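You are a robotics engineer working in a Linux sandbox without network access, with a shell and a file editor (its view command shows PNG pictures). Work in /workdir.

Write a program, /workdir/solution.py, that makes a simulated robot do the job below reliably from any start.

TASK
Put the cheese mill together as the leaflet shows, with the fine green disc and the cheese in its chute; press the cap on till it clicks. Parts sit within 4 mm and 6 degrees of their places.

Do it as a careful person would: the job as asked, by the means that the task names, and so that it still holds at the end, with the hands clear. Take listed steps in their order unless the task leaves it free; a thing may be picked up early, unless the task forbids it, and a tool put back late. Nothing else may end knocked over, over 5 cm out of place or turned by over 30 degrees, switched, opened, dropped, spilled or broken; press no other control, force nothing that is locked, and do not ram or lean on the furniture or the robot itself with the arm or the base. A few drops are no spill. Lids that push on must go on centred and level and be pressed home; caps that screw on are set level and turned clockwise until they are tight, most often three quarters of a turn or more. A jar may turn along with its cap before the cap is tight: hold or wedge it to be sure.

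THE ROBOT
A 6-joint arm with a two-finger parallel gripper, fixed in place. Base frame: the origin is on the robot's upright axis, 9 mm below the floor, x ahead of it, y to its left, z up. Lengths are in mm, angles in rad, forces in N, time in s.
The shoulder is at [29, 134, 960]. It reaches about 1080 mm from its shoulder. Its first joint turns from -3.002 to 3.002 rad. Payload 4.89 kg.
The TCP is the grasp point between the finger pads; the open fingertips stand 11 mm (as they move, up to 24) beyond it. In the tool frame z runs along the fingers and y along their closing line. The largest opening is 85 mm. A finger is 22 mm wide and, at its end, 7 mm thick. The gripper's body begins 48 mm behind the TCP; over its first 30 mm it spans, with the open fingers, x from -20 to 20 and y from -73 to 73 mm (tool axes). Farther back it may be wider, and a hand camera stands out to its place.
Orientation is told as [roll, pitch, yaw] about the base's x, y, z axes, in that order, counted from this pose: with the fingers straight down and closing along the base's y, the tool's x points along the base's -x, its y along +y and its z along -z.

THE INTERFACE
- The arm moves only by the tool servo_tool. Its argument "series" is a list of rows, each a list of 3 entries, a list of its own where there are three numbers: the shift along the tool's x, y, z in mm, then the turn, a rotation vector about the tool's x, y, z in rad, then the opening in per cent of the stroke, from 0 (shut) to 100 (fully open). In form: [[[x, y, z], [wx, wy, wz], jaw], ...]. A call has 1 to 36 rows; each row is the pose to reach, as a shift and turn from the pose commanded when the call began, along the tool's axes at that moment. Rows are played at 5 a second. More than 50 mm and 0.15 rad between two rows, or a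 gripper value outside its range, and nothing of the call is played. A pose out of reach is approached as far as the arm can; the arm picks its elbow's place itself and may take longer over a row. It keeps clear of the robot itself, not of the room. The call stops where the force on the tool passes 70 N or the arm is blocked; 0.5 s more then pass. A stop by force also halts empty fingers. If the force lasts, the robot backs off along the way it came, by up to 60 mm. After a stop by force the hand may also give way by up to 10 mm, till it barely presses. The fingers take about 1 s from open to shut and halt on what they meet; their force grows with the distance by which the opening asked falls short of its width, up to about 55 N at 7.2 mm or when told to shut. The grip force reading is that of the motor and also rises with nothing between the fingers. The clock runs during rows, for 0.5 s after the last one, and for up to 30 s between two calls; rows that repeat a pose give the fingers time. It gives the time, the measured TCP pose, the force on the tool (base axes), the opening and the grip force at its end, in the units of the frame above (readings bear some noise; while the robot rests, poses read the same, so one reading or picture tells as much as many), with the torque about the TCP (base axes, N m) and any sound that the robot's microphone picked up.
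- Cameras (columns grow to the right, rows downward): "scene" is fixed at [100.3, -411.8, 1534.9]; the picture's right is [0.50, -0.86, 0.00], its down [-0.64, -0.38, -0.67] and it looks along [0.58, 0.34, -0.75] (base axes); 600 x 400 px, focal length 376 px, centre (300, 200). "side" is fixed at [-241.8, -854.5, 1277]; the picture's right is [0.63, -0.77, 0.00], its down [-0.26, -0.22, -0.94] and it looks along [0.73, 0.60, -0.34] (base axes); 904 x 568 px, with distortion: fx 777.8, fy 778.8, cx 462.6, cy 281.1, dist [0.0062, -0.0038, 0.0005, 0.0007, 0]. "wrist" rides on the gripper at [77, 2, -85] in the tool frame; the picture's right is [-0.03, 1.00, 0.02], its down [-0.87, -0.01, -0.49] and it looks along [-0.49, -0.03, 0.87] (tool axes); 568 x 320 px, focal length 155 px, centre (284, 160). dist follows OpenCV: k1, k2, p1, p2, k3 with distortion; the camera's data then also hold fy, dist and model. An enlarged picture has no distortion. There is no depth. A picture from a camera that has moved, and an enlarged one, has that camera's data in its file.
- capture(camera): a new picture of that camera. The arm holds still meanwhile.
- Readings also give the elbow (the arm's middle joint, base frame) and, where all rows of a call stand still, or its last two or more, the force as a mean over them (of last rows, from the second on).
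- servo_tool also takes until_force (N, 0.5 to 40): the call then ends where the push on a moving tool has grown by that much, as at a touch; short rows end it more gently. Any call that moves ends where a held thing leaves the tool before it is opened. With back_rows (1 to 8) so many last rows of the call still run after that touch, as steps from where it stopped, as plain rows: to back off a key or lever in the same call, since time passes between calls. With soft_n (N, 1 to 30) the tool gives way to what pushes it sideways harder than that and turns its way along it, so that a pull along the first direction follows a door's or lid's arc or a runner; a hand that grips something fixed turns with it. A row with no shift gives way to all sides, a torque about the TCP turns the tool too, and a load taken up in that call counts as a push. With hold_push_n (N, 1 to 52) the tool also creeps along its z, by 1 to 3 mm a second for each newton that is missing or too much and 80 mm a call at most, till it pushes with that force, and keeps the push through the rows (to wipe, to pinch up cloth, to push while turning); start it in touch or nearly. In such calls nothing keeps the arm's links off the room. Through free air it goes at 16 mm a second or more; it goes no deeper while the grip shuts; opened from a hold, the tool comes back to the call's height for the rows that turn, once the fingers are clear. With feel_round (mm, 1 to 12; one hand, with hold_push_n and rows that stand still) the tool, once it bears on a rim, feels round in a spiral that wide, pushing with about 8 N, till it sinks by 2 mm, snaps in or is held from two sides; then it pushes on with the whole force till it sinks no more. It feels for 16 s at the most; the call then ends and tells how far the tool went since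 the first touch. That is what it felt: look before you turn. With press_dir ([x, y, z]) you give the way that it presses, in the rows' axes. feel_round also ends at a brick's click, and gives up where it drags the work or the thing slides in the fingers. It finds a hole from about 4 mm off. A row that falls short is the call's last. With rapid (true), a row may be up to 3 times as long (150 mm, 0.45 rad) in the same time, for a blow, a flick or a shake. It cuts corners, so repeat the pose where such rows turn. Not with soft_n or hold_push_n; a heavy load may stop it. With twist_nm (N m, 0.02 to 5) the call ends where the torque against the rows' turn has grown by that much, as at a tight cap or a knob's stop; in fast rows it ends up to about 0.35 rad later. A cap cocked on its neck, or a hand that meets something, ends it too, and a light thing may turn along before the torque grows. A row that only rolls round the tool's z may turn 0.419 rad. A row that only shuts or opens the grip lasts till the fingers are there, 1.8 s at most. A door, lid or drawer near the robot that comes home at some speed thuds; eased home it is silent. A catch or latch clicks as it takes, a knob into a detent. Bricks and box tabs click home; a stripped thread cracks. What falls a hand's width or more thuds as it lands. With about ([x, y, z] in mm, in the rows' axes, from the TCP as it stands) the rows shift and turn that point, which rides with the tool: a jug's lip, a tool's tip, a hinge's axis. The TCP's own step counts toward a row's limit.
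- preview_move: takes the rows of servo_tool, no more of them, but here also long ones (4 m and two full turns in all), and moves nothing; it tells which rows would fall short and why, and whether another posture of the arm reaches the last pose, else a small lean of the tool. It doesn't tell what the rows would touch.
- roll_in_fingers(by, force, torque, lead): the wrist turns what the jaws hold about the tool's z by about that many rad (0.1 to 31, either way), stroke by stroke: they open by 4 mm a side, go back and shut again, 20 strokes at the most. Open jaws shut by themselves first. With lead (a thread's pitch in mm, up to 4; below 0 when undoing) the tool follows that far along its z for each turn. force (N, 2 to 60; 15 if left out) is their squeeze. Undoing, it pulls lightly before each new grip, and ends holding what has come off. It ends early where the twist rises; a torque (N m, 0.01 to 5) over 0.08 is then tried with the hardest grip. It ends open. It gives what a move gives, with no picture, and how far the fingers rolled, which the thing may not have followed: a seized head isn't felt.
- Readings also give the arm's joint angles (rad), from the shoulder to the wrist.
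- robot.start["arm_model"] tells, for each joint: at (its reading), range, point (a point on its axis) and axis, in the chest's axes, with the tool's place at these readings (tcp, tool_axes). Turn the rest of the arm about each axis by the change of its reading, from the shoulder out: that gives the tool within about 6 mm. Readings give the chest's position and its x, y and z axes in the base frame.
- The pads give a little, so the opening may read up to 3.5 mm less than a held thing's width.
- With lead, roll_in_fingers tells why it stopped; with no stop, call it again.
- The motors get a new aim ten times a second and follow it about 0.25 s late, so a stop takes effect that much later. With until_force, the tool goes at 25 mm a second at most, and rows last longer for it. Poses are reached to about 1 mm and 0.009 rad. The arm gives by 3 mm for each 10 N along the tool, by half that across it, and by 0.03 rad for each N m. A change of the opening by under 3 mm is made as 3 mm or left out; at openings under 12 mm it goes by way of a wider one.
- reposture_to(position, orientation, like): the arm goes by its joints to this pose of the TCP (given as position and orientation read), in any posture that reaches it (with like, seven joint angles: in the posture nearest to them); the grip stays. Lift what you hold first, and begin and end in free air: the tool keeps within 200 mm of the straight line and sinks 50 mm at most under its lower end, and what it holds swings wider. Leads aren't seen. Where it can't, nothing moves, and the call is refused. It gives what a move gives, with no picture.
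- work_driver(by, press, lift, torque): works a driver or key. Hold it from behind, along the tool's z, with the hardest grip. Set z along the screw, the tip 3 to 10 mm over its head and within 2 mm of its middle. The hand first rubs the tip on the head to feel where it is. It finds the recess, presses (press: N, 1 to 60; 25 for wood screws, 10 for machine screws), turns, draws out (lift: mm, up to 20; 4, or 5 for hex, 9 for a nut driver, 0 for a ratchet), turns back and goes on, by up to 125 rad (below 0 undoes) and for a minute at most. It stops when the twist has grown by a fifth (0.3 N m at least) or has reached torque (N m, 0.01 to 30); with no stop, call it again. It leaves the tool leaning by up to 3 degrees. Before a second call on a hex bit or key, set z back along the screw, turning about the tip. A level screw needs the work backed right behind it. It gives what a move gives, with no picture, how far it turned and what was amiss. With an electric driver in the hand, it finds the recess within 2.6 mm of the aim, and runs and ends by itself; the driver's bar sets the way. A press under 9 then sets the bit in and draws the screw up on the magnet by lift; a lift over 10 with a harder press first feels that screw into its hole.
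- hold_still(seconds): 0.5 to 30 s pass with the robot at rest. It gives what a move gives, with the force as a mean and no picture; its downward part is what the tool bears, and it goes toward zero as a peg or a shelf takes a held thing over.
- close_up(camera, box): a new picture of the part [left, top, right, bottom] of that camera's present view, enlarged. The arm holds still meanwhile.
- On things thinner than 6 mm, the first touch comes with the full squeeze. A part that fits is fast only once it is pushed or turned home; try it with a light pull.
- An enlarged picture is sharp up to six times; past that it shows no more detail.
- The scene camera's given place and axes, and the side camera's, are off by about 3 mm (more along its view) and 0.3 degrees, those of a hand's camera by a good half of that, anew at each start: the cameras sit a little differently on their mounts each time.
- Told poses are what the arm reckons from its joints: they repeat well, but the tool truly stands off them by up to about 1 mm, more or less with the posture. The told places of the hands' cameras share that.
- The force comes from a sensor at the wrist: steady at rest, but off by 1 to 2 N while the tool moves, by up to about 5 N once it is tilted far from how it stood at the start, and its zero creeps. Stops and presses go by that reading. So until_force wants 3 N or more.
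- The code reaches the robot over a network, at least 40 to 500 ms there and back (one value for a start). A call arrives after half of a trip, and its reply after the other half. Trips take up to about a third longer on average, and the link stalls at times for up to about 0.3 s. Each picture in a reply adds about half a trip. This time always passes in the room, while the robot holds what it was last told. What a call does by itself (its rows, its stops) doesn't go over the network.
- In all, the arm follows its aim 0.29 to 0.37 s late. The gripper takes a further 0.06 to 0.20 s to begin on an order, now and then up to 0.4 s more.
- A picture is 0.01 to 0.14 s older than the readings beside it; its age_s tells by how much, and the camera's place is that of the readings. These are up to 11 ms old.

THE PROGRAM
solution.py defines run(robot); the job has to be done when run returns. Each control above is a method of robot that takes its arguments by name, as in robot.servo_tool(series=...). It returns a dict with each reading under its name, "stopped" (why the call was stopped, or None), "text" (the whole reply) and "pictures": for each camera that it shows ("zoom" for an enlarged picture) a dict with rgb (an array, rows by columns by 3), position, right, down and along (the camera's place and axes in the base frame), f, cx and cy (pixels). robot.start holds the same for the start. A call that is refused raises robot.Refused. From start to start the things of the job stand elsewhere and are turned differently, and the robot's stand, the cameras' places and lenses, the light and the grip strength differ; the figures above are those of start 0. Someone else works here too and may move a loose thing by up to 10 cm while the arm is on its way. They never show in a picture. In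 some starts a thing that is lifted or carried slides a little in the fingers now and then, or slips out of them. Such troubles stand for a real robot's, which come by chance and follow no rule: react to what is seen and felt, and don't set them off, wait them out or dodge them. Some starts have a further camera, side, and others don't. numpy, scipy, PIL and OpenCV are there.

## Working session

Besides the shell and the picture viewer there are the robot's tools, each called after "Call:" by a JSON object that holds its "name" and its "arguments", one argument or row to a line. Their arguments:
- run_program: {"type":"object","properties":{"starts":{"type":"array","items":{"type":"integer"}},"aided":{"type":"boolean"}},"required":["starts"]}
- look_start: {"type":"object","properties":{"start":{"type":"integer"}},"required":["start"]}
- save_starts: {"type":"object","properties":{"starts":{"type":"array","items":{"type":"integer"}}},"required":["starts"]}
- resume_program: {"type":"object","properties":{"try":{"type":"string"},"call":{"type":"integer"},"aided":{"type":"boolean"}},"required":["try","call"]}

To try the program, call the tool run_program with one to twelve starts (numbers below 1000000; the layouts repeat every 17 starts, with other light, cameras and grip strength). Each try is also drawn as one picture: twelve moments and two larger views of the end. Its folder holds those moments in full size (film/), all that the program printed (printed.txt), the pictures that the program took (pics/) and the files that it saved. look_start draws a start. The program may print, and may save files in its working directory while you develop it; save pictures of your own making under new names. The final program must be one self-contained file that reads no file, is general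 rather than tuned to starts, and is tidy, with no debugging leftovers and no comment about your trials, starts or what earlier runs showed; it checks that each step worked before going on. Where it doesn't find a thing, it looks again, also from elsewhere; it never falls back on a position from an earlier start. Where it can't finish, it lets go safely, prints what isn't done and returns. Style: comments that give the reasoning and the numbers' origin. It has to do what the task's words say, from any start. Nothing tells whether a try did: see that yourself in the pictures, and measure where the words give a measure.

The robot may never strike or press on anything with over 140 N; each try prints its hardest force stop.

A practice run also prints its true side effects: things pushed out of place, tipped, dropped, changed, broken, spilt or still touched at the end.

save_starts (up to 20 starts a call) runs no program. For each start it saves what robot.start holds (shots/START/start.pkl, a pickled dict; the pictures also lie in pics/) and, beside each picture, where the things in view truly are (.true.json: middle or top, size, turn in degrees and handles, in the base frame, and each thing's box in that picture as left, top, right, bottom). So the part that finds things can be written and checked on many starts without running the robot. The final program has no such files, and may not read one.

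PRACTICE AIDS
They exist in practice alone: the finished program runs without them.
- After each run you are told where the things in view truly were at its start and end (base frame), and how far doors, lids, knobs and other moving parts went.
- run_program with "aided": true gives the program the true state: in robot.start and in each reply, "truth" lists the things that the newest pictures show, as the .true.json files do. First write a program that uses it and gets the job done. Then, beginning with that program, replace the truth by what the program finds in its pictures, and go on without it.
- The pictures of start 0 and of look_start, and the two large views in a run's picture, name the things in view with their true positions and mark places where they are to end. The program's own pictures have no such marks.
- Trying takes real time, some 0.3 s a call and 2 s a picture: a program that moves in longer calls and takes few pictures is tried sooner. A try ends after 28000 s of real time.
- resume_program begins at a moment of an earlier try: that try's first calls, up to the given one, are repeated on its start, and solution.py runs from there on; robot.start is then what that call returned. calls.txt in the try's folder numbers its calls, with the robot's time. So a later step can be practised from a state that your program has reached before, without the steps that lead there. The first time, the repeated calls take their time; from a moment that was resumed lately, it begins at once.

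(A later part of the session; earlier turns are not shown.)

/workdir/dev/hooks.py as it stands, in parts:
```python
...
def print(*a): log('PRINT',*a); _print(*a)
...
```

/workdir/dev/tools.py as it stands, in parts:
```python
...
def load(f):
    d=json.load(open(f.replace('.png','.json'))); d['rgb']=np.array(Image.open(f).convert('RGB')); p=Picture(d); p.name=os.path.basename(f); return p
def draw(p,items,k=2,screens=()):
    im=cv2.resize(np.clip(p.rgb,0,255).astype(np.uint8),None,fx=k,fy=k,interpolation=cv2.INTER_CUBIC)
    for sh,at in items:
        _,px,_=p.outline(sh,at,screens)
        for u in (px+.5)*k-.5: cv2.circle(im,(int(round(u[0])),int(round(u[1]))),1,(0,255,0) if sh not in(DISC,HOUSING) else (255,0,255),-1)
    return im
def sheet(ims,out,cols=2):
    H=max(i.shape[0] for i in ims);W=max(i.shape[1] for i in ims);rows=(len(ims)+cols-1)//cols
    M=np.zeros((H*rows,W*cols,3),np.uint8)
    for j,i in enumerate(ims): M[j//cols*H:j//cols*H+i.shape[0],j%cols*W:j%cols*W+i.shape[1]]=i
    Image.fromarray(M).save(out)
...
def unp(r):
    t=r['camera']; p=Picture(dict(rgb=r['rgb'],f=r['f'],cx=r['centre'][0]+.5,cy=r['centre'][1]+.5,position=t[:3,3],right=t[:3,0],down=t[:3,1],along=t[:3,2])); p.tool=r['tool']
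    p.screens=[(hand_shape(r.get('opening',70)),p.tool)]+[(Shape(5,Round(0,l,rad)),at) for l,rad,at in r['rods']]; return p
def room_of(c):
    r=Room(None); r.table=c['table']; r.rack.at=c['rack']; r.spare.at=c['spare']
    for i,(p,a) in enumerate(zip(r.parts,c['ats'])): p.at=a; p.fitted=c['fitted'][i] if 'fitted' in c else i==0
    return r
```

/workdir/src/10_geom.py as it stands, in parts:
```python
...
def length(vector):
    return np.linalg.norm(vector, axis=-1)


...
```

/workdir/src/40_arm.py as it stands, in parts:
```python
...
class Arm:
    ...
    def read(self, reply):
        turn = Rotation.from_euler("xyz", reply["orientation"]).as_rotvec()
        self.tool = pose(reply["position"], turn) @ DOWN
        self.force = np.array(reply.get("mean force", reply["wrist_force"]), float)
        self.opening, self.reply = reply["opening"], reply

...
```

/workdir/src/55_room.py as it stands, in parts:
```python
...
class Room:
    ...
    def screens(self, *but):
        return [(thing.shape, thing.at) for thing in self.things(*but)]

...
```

Call:
{"name": "run_program", "arguments": {
  "starts": [2,5,8,9,14,11],
  "aided": true
}}

```text
start 2: the program ran to its end; ended at 677 s after 280 calls; force stops 2, the hardest at 108 N; side effects: none; picture: runs/012_start2/film.png
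truly, at the start (base frame, mm): cheese mill base middle [602.0, -359.0, 751.0], turned -127.0 degrees; mill leg middle [820.0, -84.0, 796.0], turned -2.0 degrees; mill leg middle [853.0, -119.0, 796.0], turned 81.0 degrees; mill leg middle [885.0, -155.0, 796.0], turned -167.0 degrees; catch cup middle [431.0, -356.0, 757.0], turned -163.0 degrees; mill housing middle [847.0, -328.0, 743.0], turned -135.0 degrees; mill spindle middle [918.0, -190.0, 792.0], turned -76.0 degrees; fine shredding disc middle [312.0, -400.0, 741.0], turned 32.0 degrees; mill lid middle [706.0, -187.0, 750.0], turned -151.0 degrees; cheese cube middle [409.0, -526.0, 743.0], turned 52.0 degrees; cheese pusher middle [635.0, -508.0, 750.0], turned -148.0 degrees; mill crank middle [975.0, -253.0, 797.0], turned -48.0 degrees; spindle cap middle [703.0, -547.0, 741.0], turned -158.0 degrees; idler roller middle [178.0, -570.0, 765.0], turned 120.0 degrees; drive roller middle [140.0, -520.0, 765.0], turned 120.0 degrees; scraper strip middle [199.0, -619.0, 756.0], turned -150.0 degrees
truly, at the end (base frame, mm): cheese mill base middle [602.0, -359.0, 751.0], turned -127.0 degrees; mill leg middle [657.0, -402.0, 812.0], turned -36.0 degrees; mill leg middle [827.0, -213.0, 739.0], turned 73.0 degrees; mill leg middle [885.0, -155.0, 796.0], turned -167.0 degrees; catch cup middle [431.0, -356.0, 757.0], turned -163.0 degrees; mill housing middle [847.0, -328.0, 743.0], turned -135.0 degrees; mill spindle middle [918.0, -190.0, 792.0], turned -76.0 degrees; fine shredding disc middle [312.0, -400.0, 741.0], turned 32.0 degrees; mill lid middle [706.0, -187.0, 750.0], turned -151.0 degrees; cheese cube middle [409.0, -526.0, 743.0], turned 52.0 degrees; cheese pusher middle [635.0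, -508.0, 750.0], turned -148.0 degrees; mill crank middle [975.0, -253.0, 797.0], turned -48.0 degrees; spindle cap middle [703.0, -547.0, 741.0], turned -158.0 degrees; drive roller middle [140.0, -520.0, 765.0], turned 120.0 degrees; dough ramp middle [-104.0, -643.0, 751.0], turned -150.0 degrees; idler roller middle [178.0, -570.0, 765.0], turned 120.0 degrees
Trying again: the leg is not in the fingers.
Trying again: the leg is not where it was.
Trying again: the hand was stopped on its way.
Trying again: the hand was stopped on its way.
Not finished: the leg was not found. Not fitted: leg, leg, cup, housing, spindle, green disc, lid, cheese, pusher, crank, cap.

start 5: the program ran to its end; ended at 2485 s after 981 calls; force stops 7, the hardest at 110 N; side effects: cm crank was dropped, not set down; picture: runs/012_start5/film.png
truly, at the start (base frame, mm): cheese mill base middle [594.0, -183.0, 750.0], turned -132.0 degrees; mill leg middle [727.0, 160.0, 794.0], turned 2.0 degrees; mill leg middle [770.0, 138.0, 794.0], turned 57.0 degrees; mill leg middle [813.0, 117.0, 794.0], turned 125.0 degrees; catch cup middle [424.0, -219.0, 755.0], turned -109.0 degrees; mill housing middle [645.0, 40.0, 742.0], turned -132.0 degrees; mill spindle middle [856.0, 95.0, 791.0], turned 71.0 degrees; fine shredding disc middle [362.0, -330.0, 740.0], turned 67.0 degrees; mill lid middle [789.0, -35.0, 749.0], turned -113.0 degrees; cheese cube middle [699.0, -286.0, 742.0], turned 140.0 degrees; cheese pusher middle [475.0, -380.0, 749.0], turned 90.0 degrees; mill crank middle [932.0, 56.0, 796.0], turned -27.0 degrees; spindle cap middle [458.0, -449.0, 739.0], turned -89.0 degrees; drive roller middle [256.0, -496.0, 764.0], turned 130.0 degrees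; idler roller middle [304.0, -538.0, 764.0], turned 130.0 degrees; roller rest middle [306.0, -551.0, 750.0], turned -140.0 degrees
truly, at the end (base frame, mm): cheese mill base middle [594.0, -183.0, 750.0], turned -132.0 degrees; mill leg middle [646.0, -229.0, 810.0], turned -29.0 degrees; mill leg middle [605.0, -114.0, 810.0], turned 28.0 degrees; mill leg middle [526.0, -202.0, 810.0], turned 91.0 degrees; catch cup middle [594.0, -183.0, 775.0], turned -150.0 degrees; mill housing middle [604.0, -191.0, 846.0], turned -132.0 degrees; mill spindle middle [595.0, -183.0, 885.0], turned 46.0 degrees; fine shredding disc middle [595.0, -183.0, 861.0], turned 131.0 degrees; mill lid middle [603.0, -191.0, 875.0], turned -132.0 degrees; cheese cube middle [570.0, -162.0, 863.0], turned -46.0 degrees; cheese pusher middle [570.0, -159.0, 892.0], turned -132.0 degrees; mill crank middle [905.0, 36.0, 740.0], turned 35.0 degrees; spindle cap middle [458.0, -449.0, 739.0], turned -89.0 degrees
Trying again: the leg is not in the fingers.
Trying again: the spindle is not in the fingers.
Trying again: the cheese is not in the fingers.
Trying again: the hand was stopped on its way.
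Trying again: the hand was stopped on its way.
Trying again: the hand was stopped on its way.
Trying again: the pusher is not in the fingers.
Trying again: the crank is not in the fingers.
Trying again: the hand was stopped on its way.
Trying again: the hand was stopped on its way.
Trying again: the hand was stopped on its way.
Trying again: the hand was stopped on its way.
Not finished: the hand can't get at the crank as it lies. Not fitted: crank, cap.

start 8: the program ran to its end; ended at 422 s after 182 calls; force stops 0; side effects: none; picture: runs/012_start8/film.png
truly, at the start (base frame, mm): cheese mill base middle [470.0, -387.0, 767.0], turned -151.0 degrees; mill leg middle [733.0, -194.0, 811.0], turned -128.0 degrees; mill leg middle [752.0, -239.0, 811.0], turned -73.0 degrees; mill leg middle [770.0, -283.0, 811.0], turned -126.0 degrees; catch cup middle [308.0, -395.0, 772.0], turned -149.0 degrees; mill housing middle [709.0, -383.0, 759.0], turned -143.0 degrees; mill spindle middle [789.0, -328.0, 808.0], turned -133.0 degrees; fine shredding disc middle [199.0, -457.0, 757.0], turned -153.0 degrees; mill lid middle [613.0, -251.0, 766.0], turned -162.0 degrees; cheese cube middle [351.0, -731.0, 759.0], turned 45.0 degrees; cheese pusher middle [404.0, -255.0, 766.0], turned -125.0 degrees; mill crank middle [821.0, -406.0, 813.0], turned -68.0 degrees; spindle cap middle [313.0, -312.0, 756.0], turned -77.0 degrees; idler roller middle [55.0, -575.0, 779.0], turned 116.0 degrees; scraper strip middle [71.0, -624.0, 770.0], turned -154.0 degrees; scraper strip middle [89.0, -661.0, 770.0], turned -154.0 degrees
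truly, at the end (base frame, mm): cheese mill base middle [470.0, -387.0, 767.0], turned -151.0 degrees; mill leg middle [504.0, -448.0, 827.0], turned -152.0 degrees; mill leg middle [728.0, -278.0, 755.0], turned -150.0 degrees; mill leg middle [770.0, -283.0, 811.0], turned -126.0 degrees; catch cup middle [308.0, -395.0, 772.0], turned -149.0 degrees; mill housing middle [710.0, -392.0, 759.0], turned -143.0 degrees; mill spindle middle [789.0, -328.0, 808.0], turned -133.0 degrees; fine shredding disc middle [199.0, -457.0, 757.0], turned -153.0 degrees; mill lid middle [613.0, -251.0, 766.0], turned -162.0 degrees; cheese cube middle [351.0, -731.0, 759.0], turned 45.0 degrees; cheese pusher middle [404.0, -255.0, 766.0], turned -125.0 degrees; mill crank middle [821.0, -406.0, 812.0], turned -68.0 degrees; spindle cap middle [313.0, -312.0, 756.0], turned -77.0 degrees; parts block middle [772.0, -287.0, 774.0], turned -68.0 degrees
Trying again: the leg is not in the fingers.
Not finished: the leg was not found. Not fitted: leg, leg, cup, housing, spindle, green disc, lid, cheese, pusher, crank, cap.

start 9: the program ran to its end; ended at 1361 s after 593 calls; force stops 2, the hardest at 102 N; side effects: none; picture: runs/012_start9/film.png
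truly, at the start (base frame, mm): cheese mill base middle [581.0, -531.0, 757.0], turned 142.0 degrees; mill leg middle [731.0, -193.0, 802.0], turned 12.0 degrees; mill leg middle [765.0, -227.0, 802.0], turned 34.0 degrees; mill leg middle [800.0, -260.0, 802.0], turned -171.0 degrees; catch cup middle [751.0, -413.0, 762.0], turned -21.0 degrees; mill housing middle [568.0, -324.0, 749.0], turned -62.0 degrees; mill spindle middle [834.0, -294.0, 798.0], turned -88.0 degrees; fine shredding disc middle [235.0, -525.0, 747.0], turned -66.0 degrees; mill lid middle [429.0, -412.0, 756.0], turned -144.0 degrees; cheese cube middle [366.0, -708.0, 749.0], turned 93.0 degrees; cheese pusher middle [265.0, -626.0, 756.0], turned -124.0 degrees; mill crank middle [895.0, -353.0, 803.0], turned -45.0 degrees; spindle cap middle [333.0, -624.0, 747.0], turned 84.0 degrees; parts block middle [803.0, -263.0, 764.0], turned -44.0 degrees
truly, at the end (base frame, mm): cheese mill base middle [580.0, -531.0, 757.0], turned 142.0 degrees; mill leg middle [537.0, -585.0, 818.0], turned -41.0 degrees; mill leg middle [650.0, -538.0, 818.0], turned 10.0 degrees; mill leg middle [557.0, -465.0, 818.0], turned 152.0 degrees; catch cup middle [581.0, -532.0, 782.0], turned -14.0 degrees; mill housing middle [572.0, -541.0, 854.0], turned 142.0 degrees; mill spindle middle [580.0, -531.0, 893.0], turned -115.0 degrees; fine shredding disc middle [580.0, -531.0, 868.0], turned -34.0 degrees; mill lid middle [429.0, -412.0, 756.0], turned -144.0 degrees; cheese cube middle [366.0, -708.0, 749.0], turned 93.0 degrees; cheese pusher middle [265.0, -626.0, 756.0], turned -124.0 degrees; mill crank middle [895.0, -353.0, 803.0], turned -45.0 degrees; spindle cap middle [333.0, -624.0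, 747.0], turned 84.0 degrees; scraper strip middle [138.0, -780.0, 763.0], turned -150.0 degrees; scraper strip middle [116.0, -741.0, 763.0], turned -150.0 degrees; dough roller base middle [-99.0, -877.0, 799.0], turned -148.0 degrees
Trying again: the leg is not in the fingers.
Trying again: the hand was stopped on its way.
Trying again: the hand was stopped on its way.
Trying again: the housing is not in the fingers.
Trying again: the green disc is not in the fingers.
Not finished: the green disc was not found. Not fitted: green disc, lid, cheese, pusher, crank, cap.

start 14: the program ran to its end; ended at 2098 s after 960 calls; force stops 0; side effects: none; picture: runs/012_start14/film.png
truly, at the start (base frame, mm): cheese mill base middle [550.0, -258.0, 757.0], turned -137.0 degrees; mill leg middle [781.0, -82.0, 802.0], turned 92.0 degrees; mill leg middle [822.0, -107.0, 802.0], turned -119.0 degrees; mill leg middle [863.0, -132.0, 802.0], turned 81.0 degrees; catch cup middle [398.0, -337.0, 762.0], turned -150.0 degrees; mill housing middle [780.0, -243.0, 749.0], turned -155.0 degrees; mill spindle middle [905.0, -157.0, 798.0], turned 109.0 degrees; fine shredding disc middle [296.0, -411.0, 747.0], turned -123.0 degrees; mill lid middle [674.0, -113.0, 756.0], turned -133.0 degrees; cheese cube middle [568.0, -397.0, 749.0], turned 115.0 degrees; cheese pusher middle [490.0, -559.0, 756.0], turned 160.0 degrees; mill crank middle [977.0, -201.0, 803.0], turned -31.0 degrees; spindle cap middle [448.0, -426.0, 747.0], turned -41.0 degrees; parts block middle [867.0, -134.0, 764.0], turned -31.0 degrees; coarse shredding disc middle [520.0, -475.0, 747.0], turned -145.0 degrees; cheese mill leaflet middle [763.0, -531.0, 863.0],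 turned -147.0 degrees
truly, at the end (base frame, mm): cheese mill base middle [550.0, -258.0, 757.0], turned -137.0 degrees; mill leg middle [598.0, -309.0, 818.0], turned 55.0 degrees; mill leg middle [568.0, -190.0, 818.0], turned -83.0 degrees; mill leg middle [481.0, -272.0, 818.0], turned 50.0 degrees; catch cup middle [549.0, -258.0, 782.0], turned -141.0 degrees; mill housing middle [559.0, -267.0, 854.0], turned -137.0 degrees; mill spindle middle [548.0, -256.0, 893.0], turned 65.0 degrees; fine shredding disc middle [549.0, -257.0, 868.0], turned -101.0 degrees; mill lid middle [558.0, -267.0, 883.0], turned -137.0 degrees; cheese cube middle [526.0, -233.0, 870.0], turned -47.0 degrees; cheese pusher middle [526.0, -233.0, 899.0], turned 133.0 degrees; mill crank middle [529.0, -234.0, 919.0], turned 132.0 degrees; spindle cap middle [448.0, -426.0, 747.0], turned -41.0 degrees; cheese mill leaflet middle [763.0, -531.0, 863.0], turned -147.0 degrees; coarse shredding disc middle [520.0, -475.0, 747.0], turned -145.0 degrees
Trying again: the leg is not in the fingers.
Trying again: the cup is not in the fingers.
Trying again: the housing is not in the fingers.
Trying again: the spindle is not in the fingers.
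Trying again: the green disc is not in the fingers.
Trying again: the lid is not in the fingers.
Trying again: the cheese is not in the fingers.
Trying again: the crank is not in the fingers.
Trying again: the crank does not sit on its seat.
Not finished: the crank was not found. Not fitted: crank, cap.

start 11: the program ran to its end; ended at 1209 s after 554 calls; force stops 1, the hardest at 87 N; side effects: cm lid was dropped, not set down; picture: runs/012_start11/film.png
truly, at the start (base frame, mm): cheese mill base middle [625.0, 72.0, 758.0], turned -106.0 degrees; mill leg middle [685.0, 420.0, 803.0], turned -160.0 degrees; mill leg middle [728.0, 397.0, 803.0], turned -107.0 degrees; mill leg middle [770.0, 374.0, 803.0], turned -4.0 degrees; catch cup middle [491.0, 1.0, 763.0], turned -122.0 degrees; mill housing middle [798.0, 224.0, 750.0], turned -31.0 degrees; mill spindle middle [812.0, 351.0, 799.0], turned -66.0 degrees; fine shredding disc middle [426.0, -110.0, 748.0], turned -123.0 degrees; mill lid middle [636.0, 277.0, 757.0], turned -135.0 degrees; cheese cube middle [533.0, -246.0, 750.0], turned -154.0 degrees; cheese pusher middle [514.0, -156.0, 757.0], turned -145.0 degrees; mill crank middle [887.0, 311.0, 804.0], turned -29.0 degrees; spindle cap middle [774.0, -11.0, 748.0], turned -163.0 degrees
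truly, at the end (base frame, mm): cheese mill base middle [625.0, 72.0, 758.0], turned -105.0 degrees; mill leg middle [692.0, 53.0, 819.0], turned -170.0 degrees; mill leg middle [604.0, 139.0, 819.0], turned -106.0 degrees; mill leg middle [573.0, 24.0, 819.0], turned -33.0 degrees; catch cup middle [625.0, 70.0, 783.0], turned -138.0 degrees; mill housing middle [636.0, 68.0, 855.0], turned -105.0 degrees; mill spindle middle [624.0, 71.0, 894.0], turned -79.0 degrees; fine shredding disc middle [624.0, 72.0, 869.0], turned -94.0 degrees; mill lid middle [655.0, 253.0, 747.0], turned 67.0 degrees; cheese cube middle [533.0, -246.0, 750.0], turned -154.0 degrees; cheese pusher middle [514.0, -156.0, 757.0], turned -145.0 degrees; mill crank middle [887.0, 311.0, 804.0], turned -29.0 degrees; spindle cap middle [774.0, -11.0, 748.0], turned -163.0 degrees
Trying again: the leg is not in the fingers.
Trying again: the cup is not in the fingers.
Trying again: the spindle is not in the fingers.
Trying again: the hand was stopped on its way.
Trying again: the lid is not in the fingers.
Not finished: the hand can't get at the lid as it lies. Not fitted: lid, cheese, pusher, crank, cap.
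```

```bash
cd /workdir; for s in 2 5 9 11; do echo == $s; grep -B1 "stop go\|stop overview" runs/012_start$s/log.txt | grep -v "^--"| cut -c1-170; done; head -c 600 runs/012_start2/calls.txt
```

```text
== 2
 418 #185 hunt at [ 907.4 -190.9 799.2] 175 cpu 4 ['0.40', '0.88', '0.40', '0.37', '0.37', '0.37']
 432 #187 stop go [ 881.4 -149.1 1071. ] [-27.3 -12.1 -2.7] 70.4 row 12: the force on the tool passed its lim
 434 #188 stop go [ 884.7 -149.5 1096.9] [-2.9 -0.9 -0.4] 70.4 row 2: the force on the tool changed by as m
 513 #223 hunt at [ 827.5 -208.4 738.5] 343 cpu 3 ['0.61', '0.61', '0.63', '0.63']
 526 #225 stop go [ 841.9 -50.4 1027.2] [ 2.6 -2.5 1.7] 71.5 row 13: the force on the tool passed its lim
 528 #226 stop go [ 838.4 -54.1 1042.8] [-1.7 -0.9 1.1] 71.5 row 2: the force on the tool changed by as m
== 5
1329 #544 0.74 558 mid [ 725.1 -438. 740.9] tilt 89 yaw -180 rate 0.80 chg 1.00 v081
1338 #545 stop go [ 877.8 89. 1021. ] [-44.8 -38.8 -11.9] 68.8 row 21: the force on the tool passed its lim
1469 #589 hunt at [ 266.5 -516.6 739.1] 141 cpu 2 ['0.29', '0.32', '0.33', '0.41', '0.27', '0.25']
1481 #591 stop go [ 860.1 70.5 1012.7] [-51.9 -39.7 -11.8] 71.5 row 3: the force on the tool passed its limi
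1484 #592 stop go [ 859.6 69.2 1043.1] [-4.2 -3.1 0.4] 71.5 row 2: the force on the tool changed by as m
1612 #634 0.66 113 mid [ 615.5 -139. 808.7] tilt 88 yaw 61 rate 0.30 chg 0.22 v084
1624 #636 stop go [ 886.4 81.7 1026.2] [-4.8 -3.1 1.5] 69.1 row 6: the force on the tool passed its limi
2239 #878 changes 23@[ 187. -563. 759.] 87@[ 223. -614. 759.] 96@[ 270. -449. 759.] 218@[ 323. -437. 758.] 65@[ 324. -504. 761.] 116@[ 355. -525. 756.] 360@[ 576. -224. 7
2247 #880 stop go [ 903.6 50.9 1044.5] [-1.1 0. -0.8] 70.0 row 3: the force on the tool passed its limi
2250 #881 stop go [ 904.6 49.6 1077.3] [-3.2 -2. -0.7] 70.0 row 2: the force on the tool changed by as m
2273 #895 changes 195@[ 213. -510. 759.] 52@[ 223. -608. 759.] 83@[ 234. -712. 762.] 108@[ 283. -624. 759.] 96@[ 291. -690. 759.] 105@[ 341. -720. 759.] 83@[ 348. -638. 7
2281 #897 stop go [ 900.8 53. 1041.8] [-1. 0.2 -1. ] 70.0 row 3: the force on the tool passed its limi
2284 #898 stop go [ 901.6 52.4 1081.3] [-4. -2.3 0. ] 70.0 row 2: the force on the tool changed by as m
2307 #912 changes 291@[ 255. -461. 760.] 632@[ 292. -515. 760.] 48@[ 251. -666. 757.] 224@[ 347. -559. 758.] 130@[ 313. -800. 765.] 326@[ 555. -218. 791.] 264@[ 580. -128
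2314 #913 stop go [ 892.7 72.4 1038.4] [-0.3 0.7 -0.8] 70.0 row 18: the force on the tool passed its lim
2341 #928 changes 1066@[ 273. -492. 760.] 277@[ 289. -614. 759.] 215@[ 325. -651. 759.] 49@[ 357. -551. 759.] 100@[ 382. -478. 760.] 21@[ 379. -588. 761.] 36@[ 437. -683.
2349 #930 stop go [ 889.1 41.9 1018.9] [-25.8 -22.6 12. ] 70.0 row 5: the force on the tool passed its limi
== 9
 376 #181 changes 62@[ 8. -802. 767.] 278@[ 31. -667. 768.] 57@[ 30. -749. 768.] 99@[ 169. -637. 781.] 24@[ 220. -919. 768.] 37@[ 292. -527. 757.] 25@[ 645. -536. 804.] 1
 383 #183 stop go [ 813.2 -267.3 1072.8] [-72.6 -30.4 -16.6] 70.0 row 5: the force on the tool passed its limi
 386 #184 stop go [ 811.4 -268.4 1104.8] [-6. -1.2 3.5] 70.0 row 2: the force on the tool changed by as m
 405 #198 changes 40@[ -49. -1067. 778.] 34@[ 2. -1063. 769.] 496@[ 53. -647. 768.] 76@[ 92. -666. 766.] 58@[ 100. -794. 767.] 107@[ 125. -726. 769.] 275@[ 165. -661. 779
 412 #200 stop go [ 803.1 -240.1 1035.5] [-64.3 -37.3 1.3] 70.0 row 4: the force on the tool passed its limi
 414 #201 stop go [ 801.8 -243.1 1045.6] [-2. -1.2 2. ] 70.0 row 1: the force on the tool changed by as m
== 11
 833 #388 changes 243@[ 196. -380. 762.] 149@[ 347. -233. 765.] 51@[ 466. -128. 763.] 29@[569. 16. 820.] 221@[619. 117. 820.] 108@[619. 23. 789.] 163@[674. 58. 822.] 3076
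 841 #390 stop go [ 829.3 355.3 1048.2] [-37.8 -28.8 -0.6] 70.0 row 5: the force on the tool passed its limi
 843 #391 stop go [ 832.5 353.1 1068.7] [0.3 1.1 0.1] 70.0 row 1: the force on the tool changed by as m
1 6.0 s servo_tool
2 7.5 s servo_tool
3 7.7 s close_up
4 10.9 s servo_tool
5 12.3 s servo_tool
6 12.6 s close_up
7 15.8 s servo_tool
8 17.2 s servo_tool
9 17.4 s close_up
10 20.6 s servo_tool
11 22.0 s servo_tool
12 22.2 s close_up
13 28.1 s servo_tool
14 28.3 s close_up
15 33.0 s servo_tool
16 33.3 s close_up
17 35.7 s servo_tool
18 35.9 s close_up
19 40.3 s servo_tool
20 40.5 s close_up
21 42.9 s servo_tool
22 43.1 s close_up
23 44.9 s servo_tool
24 45.1 s close_up
25 49.3 s servo_tool
26 49.5 s close_up
27 51.9 s servo_tool
28 52.1 s close_up
29 55.1 s servo_tool
30 55.4 s close_up
31 64.9 
```

```bash
cd /workdir && for s in 2 5 8 9 14 11; do echo == $s; grep "DROP\|FOUND\|TABLE" runs/012_start$s/log.txt | cut -c1-170; done
```

```text
== 2
 281 #124 DROP leg 8 19 mid [ 751.8 -189.7 853.9] tilt 1 yaw -26
 332 #149 FOUND leg mid [ 827.5 -208.4 738.5] tilt 94 yaw 162 TRUTH [([827.0, -213.0, 739.0], 90, 73.0)]
 364 #162 PLAN leg TABLE mid [ 827.5 -208.4 738.5] tilt 94 yaw -18 grip [-19.6 0. 51.1] w 14 lean 7 11 cost 2.8 0.2 cpu 3
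 434 #190 FOUND leg None TRUTH [([827.0, -213.0, 739.0], 90, 73.0)]
 528 #228 FOUND leg None TRUTH [([827.0, -213.0, 739.0], 90, 73.0)]
 671 #280 FOUND leg None TRUTH [([827.0, -213.0, 739.0], 90, 73.0)]
== 5
 390 #159 DROP leg 5 26 mid [765.3 62.8 852.1] tilt 0 yaw -4
 445 #184 FOUND leg mid [765.5 61.6 789.9] tilt 0 yaw -24 TRUTH [([766.0, 62.0, 790.0], 0, 123.0)]
 770 #323 DROP spindle 14 24 mid [700.9 -69. 834.6] tilt 0 yaw 172
 827 #348 FOUND spindle mid [701.5 -69.3 785. ] tilt 0 yaw -81 TRUTH [([702.0, -69.0, 785.0], 0, 52.0)]
1165 #492 DROP cheese 6 18 mid [ 657.8 -248. 914.7] tilt 8 yaw -158
1342 #548 FOUND cheese None TRUTH [([725.0, -438.0, 742.0], 90, 0.0)]
1484 #594 FOUND cheese None TRUTH [([725.0, -438.0, 742.0], 90, 0.0)]
1628 #639 FOUND cheese None TRUTH [([725.0, -438.0, 742.0], 90, 0.0)]
1835 #704 FOUND cheese mid [ 725. -438.2 741.7] tilt 0 yaw 90 TRUTH [([725.0, -438.0, 742.0], 90, 0.0)]
1985 #767 DROP pusher 15 16 mid [ 569.3 -159.9 970.9] tilt 0 yaw -41
2041 #792 FOUND pusher mid [ 566.9 -163.3 899.8] tilt 51 yaw 138 TRUTH [([567.0, -163.0, 901.0], 53, 138.0)]
2203 #862 DROP crank 1 25 mid [931.1 55.9 839.9] tilt 4 yaw -28
2250 #883 FOUND crank None TRUTH [([905.0, 36.0, 740.0], 90, 35.0)]
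2284 #900 FOUND crank None TRUTH [([905.0, 36.0, 740.0], 90, 35.0)]
2317 #916 FOUND crank None TRUTH [([905.0, 36.0, 740.0], 90, 35.0)]
2353 #933 FOUND crank None TRUTH [([905.0, 36.0, 740.0], 90, 35.0)]
2452 #968 FOUND crank mid [904.9 35.5 742.6] tilt 92 yaw 34 TRUTH [([905.0, 36.0, 740.0], 90, 35.0)]
== 8
 263 #124 DROP leg 7 17 mid [ 652.5 -273.8 869.3] tilt 0 yaw -41
 416 #182 FOUND leg None TRUTH [([728.0, -278.0, 755.0], 90, -150.0)]
== 9
 346 #165 DROP leg 2 20 mid [ 786.6 -271.1 860.4] tilt 0 yaw 149
 386 #186 FOUND leg None TRUTH [([787.0, -272.0, 820.0], 0, 173.0)]
 414 #203 FOUND leg None TRUTH [([787.0, -272.0, 820.0], 0, 173.0)]
 450 #223 FOUND leg mid [ 786.8 -270.7 819.5] tilt 0 yaw 148 TRUTH [([787.0, -272.0, 820.0], 0, 173.0)]
 645 #318 DROP housing 1 27 mid [ 569.5 -323.3 800.3] tilt 0 yaw -63
 698 #344 FOUND housing mid [ 576.6 -336.9 749.7] tilt 0 yaw -66 TRUTH [([576.0, -337.0, 749.0], 0, -66.0)]
 914 #438 DROP green disc 22 22 mid [ 580.1 -531.1 972.1] tilt 0 yaw -53
1356 #593 FOUND green disc None TRUTH [([580.0, -531.0, 868.0], 0, -34.0)]
== 14
 260 #126 DROP leg 16 17 mid [ 567.8 -188.9 859. ] tilt 0 yaw 148
 309 #151 FOUND leg mid [ 568. -190.2 816.7] tilt 0 yaw 43 TRUTH [([568.0, -191.0, 818.0], 0, -83.0)]
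 440 #213 DROP cup 12 12 mid [ 550.4 -257.8 802. ] tilt 0 yaw 133
 490 #238 FOUND cup mid [ 546. -262.5 785.4] tilt 3 yaw 160 TRUTH [([546.0, -263.0, 784.0], 4, -136.0)]
 609 #299 DROP housing 9 14 mid [ 632.5 -258.4 902.5] tilt 0 yaw -143
 658 #324 FOUND housing mid [ 667.6 -249.3 762.3] tilt 10 yaw 180 TRUTH [([668.0, -250.0, 762.0], 10, 180.0)]
 790 #382 DROP spindle 12 23 mid [ 718.2 -208.9 842.9] tilt 0 yaw 148
 839 #407 FOUND spindle mid [ 718.4 -209.1 792.6] tilt 0 yaw 97 TRUTH [([718.0, -209.0, 792.0], 0, 88.0)]
 963 #469 DROP green disc 7 19 mid [ 386.7 -356.9 797.8] tilt 0 yaw -65
1013 #494 FOUND green disc mid [ 386. -357.1 746.8] tilt 0 yaw -3 TRUTH [([386.0, -358.0, 747.0], 0, -115.0)]
1137 #553 DROP lid 4 13 mid [ 641.6 -154.7 909.4] tilt 0 yaw -134
1186 #578 FOUND lid mid [ 643.6 -111.6 756.9] tilt 0 yaw -121 TRUTH [([644.0, -112.0, 756.0], 0, -121.0)]
1324 #640 DROP cheese 10 14 mid [ 535.9 -273.6 972.1] tilt 1 yaw 152
1373 #665 FOUND cheese mid [ 535.1 -274.1 880.1] tilt 1 yaw 62 TRUTH [([535.0, -275.0, 880.0], 0, 62.0)]
1574 #764 DROP crank 23 25 mid [ 550.5 -275.2 1006. ] tilt 0 yaw -132
1622 #789 FOUND crank mid [ 553.7 -271.4 886.8] tilt 46 yaw -139 TRUTH [([554.0, -272.0, 887.0], 46, -141.0)]
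2093 #960 FOUND crank None TRUTH [([529.0, -234.0, 919.0], 5, 132.0)]
== 11
 191 #86 DROP leg 19 23 mid [692.9 105.4 861.1] tilt 0 yaw -178
 242 #111 FOUND leg mid [692.3 105.2 818. ] tilt 0 yaw -15 TRUTH [([692.0, 105.0, 819.0], 0, -170.0)]
 557 #254 DROP cup 9 11 mid [609.9 63.3 915.7] tilt 0 yaw 164
 608 #279 FOUND cup mid [617.5 61.1 787.8] tilt 4 yaw 168 TRUTH [([617.0, 61.0, 786.0], 5, -133.0)]
 802 #372 DROP spindle 6 21 mid [762.1 278.6 844.3] tilt 0 yaw -168
 843 #393 FOUND spindle None TRUTH [([762.0, 278.0, 793.0], 0, -60.0)]
 911 #421 FOUND spindle mid [762.3 278.4 793.8] tilt 0 yaw -131 TRUTH [([762.0, 278.0, 793.0], 0, -60.0)]
1121 #516 DROP lid 10 15 mid [636.3 132. 979.9] tilt 0 yaw -115
1170 #541 FOUND lid mid [655.9 253.5 748. ] tilt 162 yaw 66 TRUTH [([655.0, 253.0, 747.0], 162, 67.0)]
```

```bash
cd /workdir && cat >> dev/tools.py <<'E'
def case(f):
    c=pickle.load(open(f,'rb')); r=room_of(c); part=r.parts[c['index']]; c['found']=part.at; part.at=None
    T=np.array(c['truth'][0]['centre']) if c['truth'] else None
    return c,r,part,T
def nearest_hunt(c,T): return min(c['hunts'],key=lambda h: max(length(h[0]-T).min(),10))
E
cat > /tmp/a.py <<'E'
exec(open('/workdir/dev/tools.py').read())
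ims=[]
for f in [sorted(glob.glob('runs/012_start2/case*.pkl'))[0],sorted(glob.glob('runs/012_start8/case*.pkl'))[0],sorted(glob.glob('runs/012_start5/case*.pkl'))[-1],sorted(glob.glob('runs/012_start11/case*.pkl'))[-1]]:
    c,r,part,T=case(f); print(f,T,[(len(h[0]),round(length(h[0]-T).min())) for h in c['hunts']])
    h=nearest_hunt(c,T)
    ims+=[draw(unp(p),[(part.shape,c['found'])] if c['found'] is not None else [],1,r.screens(part))[:,60:-60] for p in h[1]]
sheet(ims,'/tmp/m.png',3)
E
python3 /tmp/a.py; grep -A14 "DROP leg" runs/012_start8/log.txt | cut -c1-400
```

```text
runs/012_start2/case032.pkl [ 827. -213.  739.] [(5868, 2)]
runs/012_start8/case030.pkl [ 728. -278.  755.] [(11994, 3), (343, 88), (492, 664), (171, 654), (26, 122)]
runs/012_start5/case114.pkl [905.  36. 740.] [(309, 412), (158, 343), (343, 66)]
runs/012_start11/case081.pkl [655. 253. 747.] [(12389, 2)]
 263 #124 DROP leg 7 17 mid [ 652.5 -273.8 869.3] tilt 0 yaw -41
 272 #128 PRINT Trying again: the leg is not in the fingers.
 272 #128 FIND leg
 292 #140 changes 492@[ 49. -608. 776.] 171@[ 48. -527. 775.] 87@[ 32. -494. 776.] 73@[ 84. -652. 776.] 26@[ 404. -329. 776.] 26@[ 605. -222. 765.] 11994@[ 703. -337. 789.] 54@[ 920. -377. 776.]
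 312 #147 hunt at [ 702.7 -337.4 789.4] 11994 cpu 4 ['0.72', '0.67', '0.72', '0.72', '0.72', '0.70']
 322 #149 hunt at [1004.9 -531. 775.1] 269 cpu 4 []
 338 #155 hunt at [ 652.5 -273.8 869.8] 343 cpu 3 ['0.50', '0.56', '0.43', '0.43', '0.40', '0.43']
 366 #164 hunt at [ 49.2 -608.2 776.2] 492 cpu 3 ['0.59', '0.58', '0.65', '0.59', '0.54', '0.59']
 392 #172 hunt at [ 48.3 -527.2 774.6] 171 cpu 3 ['0.60', '0.53', '0.57', '0.53', '0.53', '0.52']
 416 #180 hunt at [ 604.8 -222.2 764.5] 26 cpu 4 ['0.26', '0.24', '0.26', '0.28', '0.26', '0.25']
 416 #182 FOUND leg None TRUTH [([728.0, -278.0, 755.0], 90, -150.0)]
 416 #182 PRINT Not finished: the leg was not found. Not fitted: leg, leg, cup, housing, spindle, green disc, lid, cheese, pusher, crank, cap.
 416 #182 END cpu 67
```

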